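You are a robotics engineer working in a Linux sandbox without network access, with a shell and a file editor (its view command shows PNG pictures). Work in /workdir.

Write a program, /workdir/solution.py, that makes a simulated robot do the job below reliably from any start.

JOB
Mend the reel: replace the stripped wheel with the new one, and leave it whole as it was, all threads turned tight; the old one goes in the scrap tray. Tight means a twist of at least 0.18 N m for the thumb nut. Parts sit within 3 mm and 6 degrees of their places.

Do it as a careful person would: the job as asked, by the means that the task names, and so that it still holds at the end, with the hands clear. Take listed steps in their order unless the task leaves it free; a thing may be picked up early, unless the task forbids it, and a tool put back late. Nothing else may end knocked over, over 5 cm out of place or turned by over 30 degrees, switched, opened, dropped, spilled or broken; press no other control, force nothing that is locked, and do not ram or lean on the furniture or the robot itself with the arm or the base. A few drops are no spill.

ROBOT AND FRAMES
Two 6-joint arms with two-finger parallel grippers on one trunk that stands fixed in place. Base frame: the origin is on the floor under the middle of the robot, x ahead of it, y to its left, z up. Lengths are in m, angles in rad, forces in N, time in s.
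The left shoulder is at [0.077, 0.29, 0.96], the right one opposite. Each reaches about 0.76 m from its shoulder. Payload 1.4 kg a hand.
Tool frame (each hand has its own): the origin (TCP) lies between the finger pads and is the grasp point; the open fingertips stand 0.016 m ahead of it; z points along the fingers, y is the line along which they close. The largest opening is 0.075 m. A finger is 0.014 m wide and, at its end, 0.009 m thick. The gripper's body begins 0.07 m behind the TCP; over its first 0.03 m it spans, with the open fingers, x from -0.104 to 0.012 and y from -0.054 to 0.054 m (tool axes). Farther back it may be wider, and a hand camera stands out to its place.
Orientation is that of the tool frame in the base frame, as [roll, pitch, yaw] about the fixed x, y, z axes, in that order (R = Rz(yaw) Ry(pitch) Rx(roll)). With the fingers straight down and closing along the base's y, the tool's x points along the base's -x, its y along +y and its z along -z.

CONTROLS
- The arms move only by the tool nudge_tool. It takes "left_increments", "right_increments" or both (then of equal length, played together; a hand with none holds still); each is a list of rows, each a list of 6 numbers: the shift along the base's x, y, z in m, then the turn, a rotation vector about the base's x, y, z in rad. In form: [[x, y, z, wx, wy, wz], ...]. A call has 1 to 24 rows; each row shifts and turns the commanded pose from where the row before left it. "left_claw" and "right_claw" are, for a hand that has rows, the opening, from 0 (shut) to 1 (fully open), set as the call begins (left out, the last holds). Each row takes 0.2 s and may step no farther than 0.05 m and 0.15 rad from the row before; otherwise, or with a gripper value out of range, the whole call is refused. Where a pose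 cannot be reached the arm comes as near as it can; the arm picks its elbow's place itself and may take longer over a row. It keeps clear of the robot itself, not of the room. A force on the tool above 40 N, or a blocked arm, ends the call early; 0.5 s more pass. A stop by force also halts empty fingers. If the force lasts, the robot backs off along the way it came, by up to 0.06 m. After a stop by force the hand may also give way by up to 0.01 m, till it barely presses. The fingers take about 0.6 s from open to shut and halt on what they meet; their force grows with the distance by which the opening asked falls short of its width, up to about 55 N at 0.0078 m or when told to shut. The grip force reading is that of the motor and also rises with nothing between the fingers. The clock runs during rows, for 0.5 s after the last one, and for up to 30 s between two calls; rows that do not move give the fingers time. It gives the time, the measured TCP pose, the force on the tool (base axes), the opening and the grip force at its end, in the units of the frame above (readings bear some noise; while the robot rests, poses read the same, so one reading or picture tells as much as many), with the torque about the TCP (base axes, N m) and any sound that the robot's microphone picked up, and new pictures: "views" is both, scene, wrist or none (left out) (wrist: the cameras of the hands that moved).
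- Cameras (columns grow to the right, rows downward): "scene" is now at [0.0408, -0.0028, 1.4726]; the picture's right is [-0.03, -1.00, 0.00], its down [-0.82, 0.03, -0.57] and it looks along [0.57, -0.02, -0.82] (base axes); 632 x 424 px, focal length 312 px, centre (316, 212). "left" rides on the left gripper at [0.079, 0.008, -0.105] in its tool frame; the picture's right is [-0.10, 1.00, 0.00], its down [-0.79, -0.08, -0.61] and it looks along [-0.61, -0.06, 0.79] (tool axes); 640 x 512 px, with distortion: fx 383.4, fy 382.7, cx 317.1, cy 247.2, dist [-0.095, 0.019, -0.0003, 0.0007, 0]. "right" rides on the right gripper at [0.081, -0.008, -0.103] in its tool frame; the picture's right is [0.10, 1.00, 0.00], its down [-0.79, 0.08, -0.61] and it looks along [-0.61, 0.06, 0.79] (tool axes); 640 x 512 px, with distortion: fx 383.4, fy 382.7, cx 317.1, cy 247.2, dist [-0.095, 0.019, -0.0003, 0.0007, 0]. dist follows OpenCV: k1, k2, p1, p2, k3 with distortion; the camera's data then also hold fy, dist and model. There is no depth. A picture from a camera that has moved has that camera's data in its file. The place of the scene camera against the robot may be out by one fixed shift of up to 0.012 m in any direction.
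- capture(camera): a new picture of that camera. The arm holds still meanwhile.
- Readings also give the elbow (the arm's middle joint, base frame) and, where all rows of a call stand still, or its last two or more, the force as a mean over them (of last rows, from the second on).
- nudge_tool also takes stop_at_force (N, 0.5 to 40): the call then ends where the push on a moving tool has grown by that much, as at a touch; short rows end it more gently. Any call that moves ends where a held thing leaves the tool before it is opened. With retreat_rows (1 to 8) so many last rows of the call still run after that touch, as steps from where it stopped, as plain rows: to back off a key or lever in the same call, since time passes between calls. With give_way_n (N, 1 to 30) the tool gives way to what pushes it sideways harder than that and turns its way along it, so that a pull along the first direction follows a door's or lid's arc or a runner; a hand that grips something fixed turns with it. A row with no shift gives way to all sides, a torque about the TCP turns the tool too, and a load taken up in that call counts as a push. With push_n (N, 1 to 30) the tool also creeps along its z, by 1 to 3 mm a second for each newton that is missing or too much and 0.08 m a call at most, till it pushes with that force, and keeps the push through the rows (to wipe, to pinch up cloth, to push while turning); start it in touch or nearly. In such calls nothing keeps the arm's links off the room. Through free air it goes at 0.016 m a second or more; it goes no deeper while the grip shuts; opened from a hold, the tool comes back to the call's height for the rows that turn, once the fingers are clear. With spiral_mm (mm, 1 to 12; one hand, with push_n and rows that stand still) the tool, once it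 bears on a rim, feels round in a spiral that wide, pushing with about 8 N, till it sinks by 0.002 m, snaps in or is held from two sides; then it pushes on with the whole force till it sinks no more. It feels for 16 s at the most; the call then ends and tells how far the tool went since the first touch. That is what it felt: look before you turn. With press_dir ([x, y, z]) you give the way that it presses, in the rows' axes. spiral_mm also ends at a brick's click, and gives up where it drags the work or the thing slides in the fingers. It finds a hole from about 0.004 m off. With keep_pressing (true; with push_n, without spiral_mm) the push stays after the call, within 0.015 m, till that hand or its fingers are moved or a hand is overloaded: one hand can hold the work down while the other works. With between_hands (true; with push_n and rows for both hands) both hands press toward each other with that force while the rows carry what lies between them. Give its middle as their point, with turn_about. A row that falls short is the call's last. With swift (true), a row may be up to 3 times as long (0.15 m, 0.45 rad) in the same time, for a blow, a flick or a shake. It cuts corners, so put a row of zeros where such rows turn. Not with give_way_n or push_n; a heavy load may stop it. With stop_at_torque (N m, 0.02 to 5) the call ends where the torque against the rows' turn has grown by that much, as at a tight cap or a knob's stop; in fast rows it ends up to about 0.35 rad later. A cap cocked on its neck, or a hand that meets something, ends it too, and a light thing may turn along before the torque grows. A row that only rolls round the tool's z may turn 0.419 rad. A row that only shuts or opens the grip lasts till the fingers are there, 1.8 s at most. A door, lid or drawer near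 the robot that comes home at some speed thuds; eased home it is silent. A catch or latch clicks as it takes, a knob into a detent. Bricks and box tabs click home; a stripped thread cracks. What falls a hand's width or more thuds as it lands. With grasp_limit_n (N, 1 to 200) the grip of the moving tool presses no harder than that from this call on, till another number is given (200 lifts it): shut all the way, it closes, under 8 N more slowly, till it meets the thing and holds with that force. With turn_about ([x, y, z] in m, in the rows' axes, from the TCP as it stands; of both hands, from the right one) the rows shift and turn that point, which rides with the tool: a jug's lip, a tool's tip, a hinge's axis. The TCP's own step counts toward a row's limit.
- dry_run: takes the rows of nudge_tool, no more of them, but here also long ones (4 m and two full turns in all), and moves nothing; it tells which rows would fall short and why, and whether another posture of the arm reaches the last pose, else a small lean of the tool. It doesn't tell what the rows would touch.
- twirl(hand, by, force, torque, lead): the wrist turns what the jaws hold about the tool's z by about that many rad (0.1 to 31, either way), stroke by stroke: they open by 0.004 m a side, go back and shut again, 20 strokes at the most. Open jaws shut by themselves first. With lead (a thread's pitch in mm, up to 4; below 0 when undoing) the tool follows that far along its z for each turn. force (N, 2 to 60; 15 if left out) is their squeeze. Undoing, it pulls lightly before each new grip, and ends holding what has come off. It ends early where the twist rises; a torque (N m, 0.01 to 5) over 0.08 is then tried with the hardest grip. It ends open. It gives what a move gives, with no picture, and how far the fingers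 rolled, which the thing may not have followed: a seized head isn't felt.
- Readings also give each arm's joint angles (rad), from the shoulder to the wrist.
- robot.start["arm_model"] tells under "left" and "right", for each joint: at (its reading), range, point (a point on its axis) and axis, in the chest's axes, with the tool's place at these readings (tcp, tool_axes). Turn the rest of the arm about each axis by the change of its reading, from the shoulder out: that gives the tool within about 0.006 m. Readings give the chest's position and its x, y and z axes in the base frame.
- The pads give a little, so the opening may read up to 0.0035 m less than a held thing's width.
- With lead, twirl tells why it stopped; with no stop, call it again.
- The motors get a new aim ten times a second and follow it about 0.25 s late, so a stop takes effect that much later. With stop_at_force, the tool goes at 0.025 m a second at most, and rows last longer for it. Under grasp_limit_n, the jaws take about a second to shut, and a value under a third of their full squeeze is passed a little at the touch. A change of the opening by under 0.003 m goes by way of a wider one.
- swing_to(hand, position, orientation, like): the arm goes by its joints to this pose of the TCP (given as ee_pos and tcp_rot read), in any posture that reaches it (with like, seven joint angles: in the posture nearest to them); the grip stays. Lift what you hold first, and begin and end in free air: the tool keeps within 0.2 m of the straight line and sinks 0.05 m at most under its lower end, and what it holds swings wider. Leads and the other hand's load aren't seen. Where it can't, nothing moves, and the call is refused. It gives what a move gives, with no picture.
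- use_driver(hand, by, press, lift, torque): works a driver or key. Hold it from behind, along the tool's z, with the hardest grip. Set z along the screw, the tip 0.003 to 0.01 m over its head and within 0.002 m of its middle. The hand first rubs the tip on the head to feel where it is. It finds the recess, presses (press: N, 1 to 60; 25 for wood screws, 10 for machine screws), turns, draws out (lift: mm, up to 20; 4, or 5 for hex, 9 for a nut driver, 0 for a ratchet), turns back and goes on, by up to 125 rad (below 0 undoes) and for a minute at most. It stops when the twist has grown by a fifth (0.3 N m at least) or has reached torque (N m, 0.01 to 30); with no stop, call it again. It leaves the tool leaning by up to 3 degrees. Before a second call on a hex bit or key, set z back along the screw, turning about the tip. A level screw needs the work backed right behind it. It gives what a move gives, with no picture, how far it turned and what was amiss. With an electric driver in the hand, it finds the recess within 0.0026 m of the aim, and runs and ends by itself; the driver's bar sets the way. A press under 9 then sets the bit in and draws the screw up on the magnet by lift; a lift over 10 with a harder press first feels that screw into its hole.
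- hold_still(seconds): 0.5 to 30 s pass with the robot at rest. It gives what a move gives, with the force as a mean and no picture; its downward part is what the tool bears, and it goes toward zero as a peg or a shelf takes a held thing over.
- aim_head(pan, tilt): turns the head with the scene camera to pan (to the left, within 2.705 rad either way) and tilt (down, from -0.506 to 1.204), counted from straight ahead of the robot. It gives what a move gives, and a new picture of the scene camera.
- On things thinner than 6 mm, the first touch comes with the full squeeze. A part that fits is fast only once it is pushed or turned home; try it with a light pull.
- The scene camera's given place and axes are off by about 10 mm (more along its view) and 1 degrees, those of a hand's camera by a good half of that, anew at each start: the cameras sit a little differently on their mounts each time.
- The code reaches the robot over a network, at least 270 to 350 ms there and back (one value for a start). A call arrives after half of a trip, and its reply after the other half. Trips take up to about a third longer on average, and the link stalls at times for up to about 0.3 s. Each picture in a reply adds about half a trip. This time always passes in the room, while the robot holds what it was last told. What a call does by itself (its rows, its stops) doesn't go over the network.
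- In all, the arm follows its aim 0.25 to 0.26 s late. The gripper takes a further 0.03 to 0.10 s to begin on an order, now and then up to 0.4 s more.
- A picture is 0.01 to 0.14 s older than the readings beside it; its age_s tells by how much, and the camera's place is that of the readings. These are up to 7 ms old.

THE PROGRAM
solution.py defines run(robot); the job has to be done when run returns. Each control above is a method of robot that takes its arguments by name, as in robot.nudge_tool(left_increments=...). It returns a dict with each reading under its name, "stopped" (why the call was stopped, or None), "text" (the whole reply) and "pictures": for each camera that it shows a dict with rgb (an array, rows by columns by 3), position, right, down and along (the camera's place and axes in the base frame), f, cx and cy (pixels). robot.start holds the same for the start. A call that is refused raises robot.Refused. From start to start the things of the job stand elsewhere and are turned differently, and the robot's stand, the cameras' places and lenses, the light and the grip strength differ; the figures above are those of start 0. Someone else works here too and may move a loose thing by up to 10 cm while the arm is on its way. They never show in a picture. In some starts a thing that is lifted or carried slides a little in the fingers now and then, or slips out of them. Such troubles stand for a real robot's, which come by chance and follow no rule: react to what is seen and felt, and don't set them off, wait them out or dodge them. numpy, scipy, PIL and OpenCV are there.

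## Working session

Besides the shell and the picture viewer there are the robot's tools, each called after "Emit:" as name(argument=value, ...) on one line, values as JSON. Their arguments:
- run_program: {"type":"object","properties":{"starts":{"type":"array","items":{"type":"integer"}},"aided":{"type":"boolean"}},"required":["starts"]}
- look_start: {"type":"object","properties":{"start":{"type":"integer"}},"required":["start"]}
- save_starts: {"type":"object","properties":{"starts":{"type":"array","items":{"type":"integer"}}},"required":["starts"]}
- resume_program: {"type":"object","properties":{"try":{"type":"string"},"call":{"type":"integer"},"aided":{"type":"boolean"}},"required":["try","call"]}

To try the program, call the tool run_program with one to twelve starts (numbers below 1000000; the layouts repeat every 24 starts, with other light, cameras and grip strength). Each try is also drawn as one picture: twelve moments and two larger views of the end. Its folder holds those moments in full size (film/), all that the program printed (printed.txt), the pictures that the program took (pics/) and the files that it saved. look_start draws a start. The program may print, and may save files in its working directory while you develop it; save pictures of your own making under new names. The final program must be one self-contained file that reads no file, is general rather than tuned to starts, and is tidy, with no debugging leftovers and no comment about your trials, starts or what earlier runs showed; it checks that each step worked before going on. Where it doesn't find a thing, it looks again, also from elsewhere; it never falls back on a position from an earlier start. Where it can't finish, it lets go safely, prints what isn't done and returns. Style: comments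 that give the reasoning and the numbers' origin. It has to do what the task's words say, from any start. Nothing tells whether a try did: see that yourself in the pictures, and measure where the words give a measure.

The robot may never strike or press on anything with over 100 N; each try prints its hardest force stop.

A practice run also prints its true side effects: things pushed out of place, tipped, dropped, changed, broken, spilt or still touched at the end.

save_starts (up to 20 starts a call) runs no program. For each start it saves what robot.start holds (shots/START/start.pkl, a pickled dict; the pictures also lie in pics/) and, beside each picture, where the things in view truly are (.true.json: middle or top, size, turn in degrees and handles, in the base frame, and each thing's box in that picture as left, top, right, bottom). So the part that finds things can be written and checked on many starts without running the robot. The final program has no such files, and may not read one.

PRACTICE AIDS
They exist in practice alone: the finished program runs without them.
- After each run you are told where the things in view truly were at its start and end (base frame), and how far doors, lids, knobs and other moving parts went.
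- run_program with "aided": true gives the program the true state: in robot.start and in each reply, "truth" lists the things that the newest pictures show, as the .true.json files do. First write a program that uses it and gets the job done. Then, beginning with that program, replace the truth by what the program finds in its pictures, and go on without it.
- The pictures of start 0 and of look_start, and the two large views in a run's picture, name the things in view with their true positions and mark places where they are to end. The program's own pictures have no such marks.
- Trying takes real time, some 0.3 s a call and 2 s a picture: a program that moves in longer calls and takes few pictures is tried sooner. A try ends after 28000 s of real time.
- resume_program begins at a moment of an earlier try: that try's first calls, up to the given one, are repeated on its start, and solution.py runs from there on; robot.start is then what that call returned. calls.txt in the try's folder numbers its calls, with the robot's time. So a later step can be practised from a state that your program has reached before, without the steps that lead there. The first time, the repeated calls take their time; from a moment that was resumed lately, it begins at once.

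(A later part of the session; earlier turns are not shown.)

```bash
cd /workdir && cat src/f_job.py
```

```text
# ------------------------------------------------------------------------------ the job

HOVER = 105 * MM  # height of the pinch at which a held part clears the stud by 10 mm
LOW_HOVER = 40 * MM  # above a grip on the bench: clears every loose thing
JAW_ROOM = 16 * MM  # how much wider than a part the jaws open
GRIP_FORCE = 30.0  # N; the pads then slip on the nut at about 0.5 N m, well short of harming the thread
SCREWING_LEAN = 15 * DEG  # with this lean the wrist stands over the pinch, and turning leaves the arm still
TIGHT = 0.33  # N m: the 0.18 asked for, and room for the friction in the reading
HEAD_VIEWS = ((-0.1, 0.95), (0.3, 0.9), (-0.5, 0.9), (0.0, 0.75))


class Hold:
    """A part in a hand: its pose in the tool frame, as expected at the grasp and as last seen."""

    def __init__(self, arm, part, expected, covariance):
        self.arm, self.part, self.expected, self.covariance = arm, part, expected, covariance
        self.local, self.count = expected, 0

    @property
    def frame(self):
        return self.arm.tool @ self.local

    def tool_for(self, place, yaw):
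        """The tool's pose, facing yaw, that stands the part upright at a place."""
        part = levelled(self.frame)
        part = swung(part, wrapped(yaw - facing(part @ inverse(self.local))) * UP, part[:3, 3])
        return pose(part[:3, :3], place) @ inverse(self.local)


def facing(tool):
    """The bearing toward which the fingers lean, read off the line along which they close."""
    return bearing(tool[:3, 1]) - np.pi / 2


class Job:

    def __init__(self, robot):
        self.robot = robot
        self.arms = [Arm(robot, side) for side in ("right", "left")]
        self.jig, self.survey, self.hold = None, None, None
        self.stack = {}  # what sits on the jig, with its pose
        self.tooth_phase = 0.0

    # ---------------------------------------------------------------- looking

    def above(self, place, height):
        return np.r_[place[:2], self.jig[2, 3] + height]

    @property
    def post(self):
        return self.stack[CASE][:3, 3]

    def stand_clear(self, arm, out=0.0):
        sign = np.sign(arm.shoulder[1])
        goal = pose(turn(0.3 * sign * UP) @ FINGERS_DOWN, [0.25 - out, (0.38 + out) * sign, 1.0])
        if arm.miss(goal) > 15 * MM:
            self.travel(arm, goal)

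    def look_over_bench(self, attempt=0):
        """A picture from the head with both arms aside; later attempts look from other angles."""
        for arm in self.arms:
            self.stand_clear(arm, out=0.03 * min(attempt, 2))
        pan, tilt = HEAD_VIEWS[attempt % len(HEAD_VIEWS)]
        picture = self.robot.aim_head(pan=pan, tilt=tilt)["pictures"]["scene"]
        if self.jig is None:
            self.jig = Survey(picture, 0.75).find_jig()  # a usual bench's height, to start the fit from
        if self.jig is not None:
            self.survey = Survey(picture, self.jig[2, 3])
            self.survey.build_heights(self.jig)

    def seek(self, name, finder):
        for attempt in range(len(HEAD_VIEWS)):
            self.look_over_bench(attempt)
            found = finder()
            if found is not None:
                return found
        raise Trouble(f"the {name} is not to be seen")

    def find_reel(self):
        self.seek("reel's plate", lambda: self.jig)
        self.stack = {part: self.jig @ upright(part.seat * UP) for part in (CASE, OLD_WHEEL, LID, NUT)}
        for arm in self.arms[::-1]:
            self.get_bearings(arm)
            self.stand_clear(arm)

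    def others(self, part=None):
        held = [(self.hold.part, self.hold.frame)] if self.hold else []
        return [(other, frame) for other, frame in [*self.stack.items(), *held] if other is not part]

    def look(self, arm):
        """A picture from the hand. Where it shows the plate, that tells where the hand truly is."""
        view = arm.look()
        view.fixed = False
        if view.shows(view.project(carry(self.jig, PLATE.rim(None).points))).mean() > 0.2:
            fit = find_plate(view, self.jig, 2 * arm.doubt + spread(1.5 * MM, 0.5 * DEG), arm.tool[:3, 3],
                             self.others())
            if fit.sure:
                arm.correct(self.jig @ inverse(fit.frame) @ arm.tool, fit.covariance + spread(0.1 * MM, 0.05 * DEG))
                view.frame, view.fixed = arm.tool @ arm.seat, True
        return view

    def get_bearings(self, arm):
        """Finds how the hand's camera sits, and then the plate, from far enough back to see it whole."""
        if arm.misreading.fixes:
            return
        picture = self.robot.start["pictures"][arm.side]
        arm.seat, fit = find_seat(picture, arm.side, self.robot.start[arm.side + "_width"])
        way = (self.post - arm.shoulder) * [1, 1, 0]
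        for height, back, swing in ((0.19, 0.07, 0), (0.2, 0.11, 0.4), (0.16, 0.05, -0.4)):
            yaw = bearing(way) + swing
            point = self.above(self.post - heading(yaw) * max(back, np.linalg.norm(way) - 0.41), height)
            self.travel(arm, grip_pose(point, yaw, 10 * DEG))
            if fit.share < 0.7:
                arm.seat, fit = find_seat(self.robot.capture(camera=arm.side)["pictures"][arm.side], arm.side, arm.opening)
            if fit.share >= 0.7 and self.look(arm).fixed:
                return
        raise Trouble(f"the {arm.side} hand's camera does not find the plate")

    def see_reel(self, view):
        """The reel sits loose in the jig and shifts by a millimetre or two; follows it by its rim."""
        part = LID if LID in self.stack else CASE
        guess = self.jig @ upright(part.seat * UP)
        guess[:2, 3] = self.stack[part][:2, 3]
        fit = part.find(view, guess, spread([2 * MM, 2 * MM, 0.15 * MM], 0.1 * DEG), self.others(part))
        if fit.sure:
            for frame in self.stack.values():
                frame[:2, 3] = fit.frame[:2, 3]
        return fit.sure

    def see_on_post(self, view, part, height):
        """Fits a part that is on the post at about this height."""
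        guess = pose(self.stack.get(part, self.jig)[:3, :3], self.above(self.post, height))
        yaw = 20 * DEG if part.toothed else 0.1 * DEG
        return part.find(view, guess, spread([0.3 * MM, 0.3 * MM, 3 * MM], [1 * DEG, 1 * DEG, yaw]), self.others(part))

    def see_held(self, view):
        """Measures how the part sits in the fingers; it may have slid or turned between the pads."""
        hold, tool = self.hold, self.hold.arm.tool
        if not hold.arm.holds(hold.part):
            raise Trouble(f"the {hold.part.name} is no longer between the fingers")
        axes, pinch = np.kron(np.eye(2), tool[:3, :3]), hold.arm.pinch
        guess = tool @ hold.expected
        fit = hold.part.find(view, guess, axes @ hold.covariance @ axes.T, pivot=pinch)
        if not fit.sure or fit.count < 0.85 * hold.count or fit.strain > 3.5:
            loose = spread([3.5 * MM, 0.3 * MM, 3.5 * MM], [1 * DEG, 12 * DEG, 1 * DEG], tool[:3, :3])
            loose[3:, 3:] += hold.part.toothed * np.outer(guess[:3, 2], guess[:3, 2]) * TOOTH ** 2
            starts = [swung(guess, angle * DEG * tool[:3, 1], pinch) for angle in range(-30, 31, 6)]
            wide = hold.part.find(view, guess, loose, pivot=pinch, starts=starts)
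            if wide.sure and wide.count > fit.count + 3:
                fit = wide
                hold.expected = inverse(tool) @ fit.frame
                hold.covariance = axes.T @ fit.covariance @ axes + spread(0.3 * MM, 0.5 * DEG)
        if fit.sure:
            hold.local, hold.count = inverse(tool) @ fit.frame, fit.count
        return fit.sure

    # ---------------------------------------------------------------- planning and travel

    def travel(self, arm, goal):
        """Goes straight to a pose, but over whatever stands in the way."""
        hold = self.hold if self.hold and self.hold.arm is arm else None
        poses = line(arm.tool, goal, 14 * MM if hold else 25 * MM)
        if self.survey:
            points = hand_points(arm.opening)
            if hold:
                points = np.r_[points, carry(hold.local, np.r_[hold.part.hull, hold.part.hull * [0.5, 0.5, 1]])]
            lacks = np.array([max(6 * MM - self.survey.headroom(carry(frame, points)), 0) for frame in poses])
            lifts = ndimage.maximum_filter1d(lacks, 5)
            poses = [shifted(frame, lift * UP) for frame, lift in zip([arm.tool, *poses], [lifts[0], *lifts])]
            poses += line(poses[-1], goal, 10 * MM) if lifts[-1] > 0 else []
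        arm.run(poses)

    def yaw_at(self, arm, part, place, lean, on_bench=True):
        """A yaw at which the hand can hold a part that stands at a place, and lift it; None if none."""
        point = place + part.grip * UP
        high = point + LOW_HOVER * UP if on_bench else self.above(point, HOVER)
        for swing in (0, 25, -25, 50, -50, 75, -75):
            yaw = bearing(place - arm.shoulder) + swing * DEG
            low = grip_pose(point, yaw, lean)
            points = carry(low, hand_points(part.width + JAW_ROOM))
            fingers = np.linalg.norm(points - point, axis=1) < 0.06
            clear = self.survey.headroom(points[~fingers]) > 10 * MM
            if clear and (not on_bench or self.survey.headroom(points[fingers]) > -1 * MM):
                if arm.reaches(low) and arm.reaches(grip_pose(high, yaw, lean)):
                    return yaw
                if swing == 0 and lean > 10 * DEG:
                    return None  # leaning straight away from the shoulder reaches farthest
        return None

    def grips(self, part, place, on_post):
        """The ways to take a part: arm, lean and yaw, the nearer arm and the usual lean first."""
        arms = sorted(self.arms, key=lambda arm: np.linalg.norm(arm.shoulder - self.post) + np.linalg.norm(arm.shoulder - place))
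        for lean in np.array([15, 20, 10, 25, 30, 5, 35, 40]) * DEG:
            for arm in arms:
                yaw = self.yaw_at(arm, part, place, lean, not on_post)
                if yaw is not None:
                    yield arm, lean, yaw

    def place_on_bench(self, arm, part, lean, near):
        for place in self.survey.free_places(part.radius, near)[:150:2]:
            if np.linalg.norm((place - arm.shoulder)[:2]) < 0.46 + 0.22 * lean:
                yaw = self.yaw_at(arm, part, place, lean)
                if yaw is not None:
                    return place, yaw
        return None

    def pose_in_tray(self, arm, tray, lean):
        """A tool pose that puts a wheel on the tray's floor, tipped a little if it is far to reach."""
        room = TRAY_INSIDE - OLD_WHEEL.radius - 10 * MM
        toward = unit((carry(inverse(tray), arm.shoulder) * [1, 1, 0]))
        for tip, share in ((0, 0), (0, 0.6), (0, 1), (10, 0.6), (10, 1), (20, 1)):
            place = carry(tray, share * room * toward / np.abs(toward).max() + TRAY_FLOOR * UP)
            height = OLD_WHEEL.grip * np.cos(tip * DEG) + OLD_WHEEL.radius * np.sin(tip * DEG)
            for swing in (0, 20, -20):
                low = grip_pose(place + height * UP, bearing(place - arm.shoulder) + swing * DEG, lean + tip * DEG)
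                points = carry(low, hand_points(OLD_WHEEL.width + JAW_ROOM))
                body = points[np.linalg.norm(points - carry(low, PINCH), axis=1) > 0.06]
                if self.survey.headroom(body) > 10 * MM and arm.reaches(low) and arm.reaches(shifted(low, LOW_HOVER * UP)):
                    return low
        return None

    # ---------------------------------------------------------------- taking and putting

    def close_on(self, arm, part, frame, covariance):
        """Shuts the jaws on a part that was seen at frame. They centre it along their line."""
        arm.shut(GRIP_FORCE)
        if not arm.holds(part):
            raise Trouble(f"the fingers closed to {arm.opening / MM:.0f} mm, not on the {part.name}")
        local = inverse(arm.tool) @ frame
        held_at = carry(local, part.grip * UP)
        local = swung(local, [np.arcsin(local[1, 2]) * np.sign(local[2, 2]), 0, 0], held_at)
        axes = np.kron(np.eye(2), arm.tool[:3, :3])
        self.hold = Hold(arm, part, shifted(local, [0, -held_at[1], 0]),
                         axes.T @ covariance @ axes + spread(0.5 * MM, [0.7 * DEG, 1 * DEG, 1 * DEG]))

    def let_go(self, arm, width):
        arm.relax()
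        arm.open(width + JAW_ROOM)
        self.hold = None

    def come_over_post(self, arm, yaw, lean, opening):
        self.get_bearings(arm)
        self.travel(arm, grip_pose(self.above(self.post, HOVER), yaw, lean))
        if abs(arm.opening - opening) > 3 * MM:
            arm.open(opening)
        for back in (0, 25 * MM):
            if back:
                arm.go(shifted(arm.tool, back * (UP - heading(yaw))))
            view = self.look(arm)
            if view.fixed and self.see_reel(view):
                return view
        raise Trouble("the reel is not to be seen in its jig")

    def take_from_post(self, arm, part, yaw, lean):
        view = self.come_over_post(arm, yaw, lean, part.width + JAW_ROOM)
        height = self.stack[part][2, 3] - self.jig[2, 3]
        for above in (6 * MM, 0):
            fit = self.see_on_post(view, part, height)
            if not fit.sure:
                raise Trouble(f"the {part.name} is not to be seen on the post")
            self.stack[part], height = fit.frame, fit.frame[2, 3] - self.jig[2, 3]
            goal = grip_pose(carry(fit.frame, part.grip * UP), yaw, lean)
            if above:
                arm.settle(grip_pose(self.above(carry(goal, PINCH), HOVER), yaw, lean), 2 * MM)
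                arm.go(shifted(goal, above * UP), 10 * MM)
                view = self.look(arm)
                self.see_reel(view)
        arm.settle(goal, 0.5 * MM)
        self.close_on(arm, part, fit.frame, fit.covariance)
        self.stack.pop(part)
        self.draw_off(arm)

    def draw_off(self, arm):
        arm.rise(self.jig[2, 3] + HOVER - arm.pinch[2], 7 * MM)
        view = self.look(arm)
        self.see_held(view)
        self.see_reel(view)

    def take_from_bench(self, arm, part, place, yaw, lean):
        self.get_bearings(arm)
        frame, doubt = upright(place), spread([8 * MM, 8 * MM, 3 * MM], [1 * DEG, 1 * DEG, TOOTH if part.toothed else 1e-3])
        self.travel(arm, grip_pose(place + (part.grip + LOW_HOVER) * UP, yaw, lean))
        arm.open(FULL_OPENING if part is not NUT else 55 * MM)
        for above in (20 * MM, 6 * MM, 0):
            view = self.look(arm)
            fit = part.find(view, pose(frame[:3, :3], self.above(frame[:3, 3], 0)), doubt, self.others())
            if not fit.sure:
                raise Trouble(f"the {part.name} is not where it was")
            frame, doubt[:2, :2] = fit.frame, np.eye(2) * (3 * MM) ** 2
            goal = grip_pose(carry(frame, part.grip * UP), yaw, lean)
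            if above == 6 * MM:
                arm.open(part.width + JAW_ROOM)
            if above:
                arm.go(shifted(goal, above * UP), 8 * MM)
        arm.settle(goal, 0.6 * MM)
        self.close_on(arm, part, frame, fit.covariance)
        arm.rise(12 * MM, 12 * MM)
        self.see_held(self.look(arm))
        arm.rise(LOW_HOVER - 12 * MM, LOW_HOVER)

    def set_on_bench(self, arm, place, yaw):
        part = self.hold.part
        self.travel(arm, self.hold.tool_for(place + LOW_HOVER * UP, yaw))
        view = self.look(arm)
        self.see_held(view)
        arm.go(self.hold.tool_for(place + 7 * MM * UP, yaw), 10 * MM)
        arm.lower(self.hold.tool_for(place, yaw), beyond=10 * MM)
        self.let_go(arm, part.width)
        arm.rise(LOW_HOVER, LOW_HOVER / 2)

    def set_in_tray(self, arm, tray, lean):
        goal = self.pose_in_tray(arm, tray, lean)
        self.travel(arm, shifted(goal, LOW_HOVER * UP))
        view = self.look(arm)
        self.see_held(view)
        view.hidden |= view.mask_of(carry(self.hold.frame, self.hold.part.hull), 3)
        fit = TRAY.find(view, tray, spread([10 * MM, 10 * MM, 2 * MM], [1 * DEG, 1 * DEG, 5 * DEG]))
        if fit.share < 0.6:
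            raise Trouble("the tray is not where it was")
        goal = shifted(goal, fit.frame[:3, 3] - tray[:3, 3])
        arm.go(shifted(goal, LOW_HOVER * UP))
        arm.go(shifted(goal, 7 * MM * UP), 10 * MM)
        arm.lower(goal, beyond=10 * MM)
        self.let_go(arm, OLD_WHEEL.width - 6 * MM)
        arm.rise(LOW_HOVER, LOW_HOVER / 2)

    def set_on_post(self, arm, yaw):
        """Lines the part's bore up over the stud and feels it down; tries anew where it is held up."""
        hold = self.hold
        part = hold.part
        seat = part.seat + (THREAD if part is NUT else 0)
        self.travel(arm, hold.tool_for(self.above(self.post, HOVER - part.grip), yaw))
        if part.toothed:
            yaw += wrapped(TEETH * (self.tooth_phase - bearing(hold.frame[:3, 0]))) / TEETH
        for attempt in range(6):
            for looks in range(6):
                view = self.look(arm)
                seen = self.see_held(view)
                self.see_reel(view)
                aim = hold.tool_for(self.above(self.post, STUD_TOP + 3.5 * MM), yaw)
                off = np.linalg.norm((hold.frame[:3, 3] - self.post)[:2])
                if looks and seen and off < 0.45 * MM and arm.miss(aim) < 1.5 * MM:
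                    break
                if off > 2 * MM:
                    arm.go(shifted(aim, 4 * MM * UP))
                arm.settle(aim, 0.3 * MM)
            left = arm.lower(hold.tool_for(self.above(self.post, seat), yaw), 3 * MM if part is NUT else 5 * MM)
            if left < 2 * MM:
                self.stack[part] = pose(levelled(hold.frame)[:3, :3], self.above(self.post, seat))
                return
            print(f"The {part.name} is held up {left / MM:.0f} mm above its seat; lining it up again.")
            arm.relax()
            arm.rise(self.jig[2, 3] + STUD_TOP + 6 * MM - hold.frame[2, 3])
        raise Trouble(f"the {part.name} does not go onto the post")

    def leave_post(self, arm, part):
        """Lets go of a part on the post, and checks from above that it sits as it should."""
        self.let_go(arm, part.width)
        arm.rise(self.jig[2, 3] + HOVER - arm.pinch[2], 25 * MM)
        view = self.look(arm)
        self.see_reel(view)
        fit = self.see_on_post(view, part, part.seat)
        if not fit.sure or abs(fit.frame[2, 3] - self.jig[2, 3] - part.seat) > 1.5 * MM:
            raise Trouble(f"the {part.name} does not sit on its seat")

    # ---------------------------------------------------------------- the thread

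    def plan_strokes(self):
        """The arm that can turn farthest over the post, the yaw in the middle of its stroke, and half of it."""
        for half in np.array([80, 65, 50, 35]) * DEG:
            for arm in sorted(self.arms, key=lambda arm: np.linalg.norm(arm.shoulder - self.post)):
                middle = bearing(self.post - arm.shoulder)
                poses = [grip_pose(self.above(self.post, height), middle + share * half, SCREWING_LEAN)
                         for height in (NUT.seat + NUT.grip, HOVER) for share in (-1, -0.5, 0, 0.5, 1)]
                if all(self.survey.headroom(carry(frame, hand_points(FULL_OPENING))) > 10 * MM and
                       arm.reaches(frame) for frame in poses):
                    return arm, middle, half
        raise Trouble("neither hand can turn over the post")

    def swing_round_nut(self, arm, yaw, point, climb=0.0, **options):
        """Turns the hand about the post to a yaw, its pinch at point and climbing on the way."""
        start = facing(arm.tool)
        angle = wrapped(yaw - start)
        count = int(abs(angle) / 0.135) + 2
        shares = np.r_[np.arange(1, count), count - 0.35, count] / count
        return arm.follow([grip_pose(point + share * climb * UP, start + share * angle, SCREWING_LEAN)
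                           for share in shares], **options)

    def grip_nut(self, arm, yaw, rise):
        """Takes the nut on its stud afresh at a yaw; gives how high above its seat it was seen."""
        if abs(wrapped(yaw - facing(arm.tool))) > 0.1:
            self.swing_round_nut(arm, yaw, self.above(self.post, NUT.seat + rise + NUT.grip + 1.5 * MM))
        view = self.look(arm)
        self.see_reel(view)
        fit = self.see_on_post(view, NUT, NUT.seat + rise)
        if not fit.sure:
            raise Trouble("the thumb nut is not to be seen on its stud")
        self.stack[NUT] = fit.frame
        arm.settle(grip_pose(self.above(self.post, fit.frame[2, 3] - self.jig[2, 3] + NUT.grip), yaw, SCREWING_LEAN))
        self.close_on(arm, NUT, fit.frame, fit.covariance)
        return fit.frame[2, 3] - self.jig[2, 3] - NUT.seat

    def turn_nut(self, arm, yaw, **options):
        """One stroke with the nut held, along its thread and leaning on it lightly; gives the angle turned."""
        start = facing(arm.tool)
        point = np.r_[self.post[:2], arm.pinch[2] - 1 * MM]
        stopped = self.swing_round_nut(arm, yaw, point, wrapped(yaw - start) / (2 * np.pi) * PITCH, free=False, **options)
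        if not stopped:
            arm.forget_drift()
        return wrapped(facing(arm.tool) - start), stopped

    def unscrew(self):
        """Undoes the nut, and ends holding it above the stud."""
        arm, middle, half = self.plan_strokes()
        view = self.come_over_post(arm, middle, SCREWING_LEAN, NUT.width + JAW_ROOM)
        fit = self.see_on_post(view, NUT, NUT.seat + THREAD / 2)
        if not fit.sure:
            raise Trouble("the thumb nut is not to be seen on its stud")
        rise = counted = fit.frame[2, 3] - self.jig[2, 3] - NUT.seat
        arm.settle(grip_pose(self.above(self.post, HOVER), middle, SCREWING_LEAN), 2 * MM)
        arm.go(grip_pose(self.above(self.post, NUT.seat + rise + NUT.grip + 2 * MM), middle, SCREWING_LEAN), 10 * MM)
        for yaw in (middle, middle + half):  # learn how the arm errs along the stroke
            self.swing_round_nut(arm, yaw, arm.pinch)
            self.look(arm)
        for _ in range(int(10 * np.pi / half)):
            rise = self.grip_nut(arm, middle - half, rise)
            climbed = self.turn_nut(arm, middle + half)[0] / (2 * np.pi) * PITCH
            rise, counted = min(rise + climbed, THREAD + 0.5 * MM), counted + climbed
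            if counted > THREAD + 0.4 * MM and rise > THREAD - 0.2 * MM:
                # Still on the thread, the nut would lift the whole reel: try 4 mm and watch the lid.
                arm.rise(4 * MM)
                self.stack.pop(NUT)
                lid = self.see_on_post(self.look(arm), LID, LID.seat)
                if lid.sure and lid.frame[2, 3] - self.jig[2, 3] < LID.seat + 1.2 * MM:
                    self.draw_off(arm)
                    return arm
                arm.lower(shifted(arm.tool, -4 * MM * UP))
            self.let_go(arm, NUT.width)
        raise Trouble("the thumb nut does not come off")

    def screw_down(self, arm, middle, half):
        """Runs the nut, which the hand holds on the stud, down its thread and tightens it."""
        rise = THREAD
        for _ in range(int(12 * np.pi / half)):
            angle, stopped = self.turn_nut(arm, middle - half, stop_at_torque=0.2)
            rise = max(rise + angle / (2 * np.pi) * PITCH, 0)
            print("stroke", angle / DEG, stopped, arm.twist, rise / MM)
            if rise < 1 * MM and (stopped or arm.twist > 0.2):
                while arm.twist < TIGHT and wrapped(facing(arm.tool) - middle) > -half:
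                    self.turn_nut(arm, facing(arm.tool) - 5 * DEG)
                    print("twist", arm.twist)
                if arm.twist >= TIGHT:
                    return
            self.let_go(arm, NUT.width)
            rise = self.grip_nut(arm, middle + half, rise)
        raise Trouble("the thumb nut does not come tight")

    # ---------------------------------------------------------------- the steps

    def remove_nut(self):
        arm = self.unscrew()
        spot = self.place_on_bench(arm, NUT, SCREWING_LEAN, self.post)
        self.set_on_bench(arm, *spot)

    def remove_lid(self):
        self.look_over_bench()
        for arm, lean, yaw in self.grips(LID, self.stack[LID][:3, 3], True):
            spot = self.place_on_bench(arm, LID, lean, self.post)
            if spot:
                self.take_from_post(arm, LID, yaw, lean)
                return self.set_on_bench(arm, *spot)

    def scrap_old_wheel(self):
        tray = self.seek("scrap tray", lambda: self.survey.find_slab(TRAY))
        for arm, lean, yaw in self.grips(OLD_WHEEL, self.stack[OLD_WHEEL][:3, 3], True):
            if self.pose_in_tray(arm, tray, lean) is not None:
                self.take_from_post(arm, OLD_WHEEL, yaw, lean)
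                self.tooth_phase = bearing(self.hold.frame[:3, 0])
                return self.set_in_tray(arm, tray, lean)

    def mount(self, part):
        place = self.seek(part.name, lambda: self.survey.find_part(part, [(self.post, 0.06)]))
        self.survey.build_heights(self.jig, [carry(upright(place), part.hull * [1.15, 1.15, 1])])
        strokes = self.plan_strokes() if part is NUT else None
        for arm, lean, yaw in self.grips(part, place, False):
            post_yaw = self.yaw_at(arm, part, self.above(self.post, part.seat), lean, False)
            if strokes:
                post_yaw = strokes[1] if arm is strokes[0] and lean == SCREWING_LEAN else None
            if post_yaw is not None:
                self.come_over_post(arm, post_yaw, lean, FULL_OPENING)
                self.take_from_bench(arm, part, place, yaw, lean)
                self.set_on_post(arm, post_yaw)
                if strokes:
                    self.screw_down(*strokes)
                return self.leave_post(arm, part)
        raise Trouble(f"no hand can bring the {part.name} to the post")

    def mend(self):
        self.find_reel()
        self.remove_nut()
        self.remove_lid()
        self.scrap_old_wheel()
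        for part in (NEW_WHEEL, LID, NUT):
            self.mount(part)
        self.look_over_bench()


def run(robot):
    Job(robot).mend()
```

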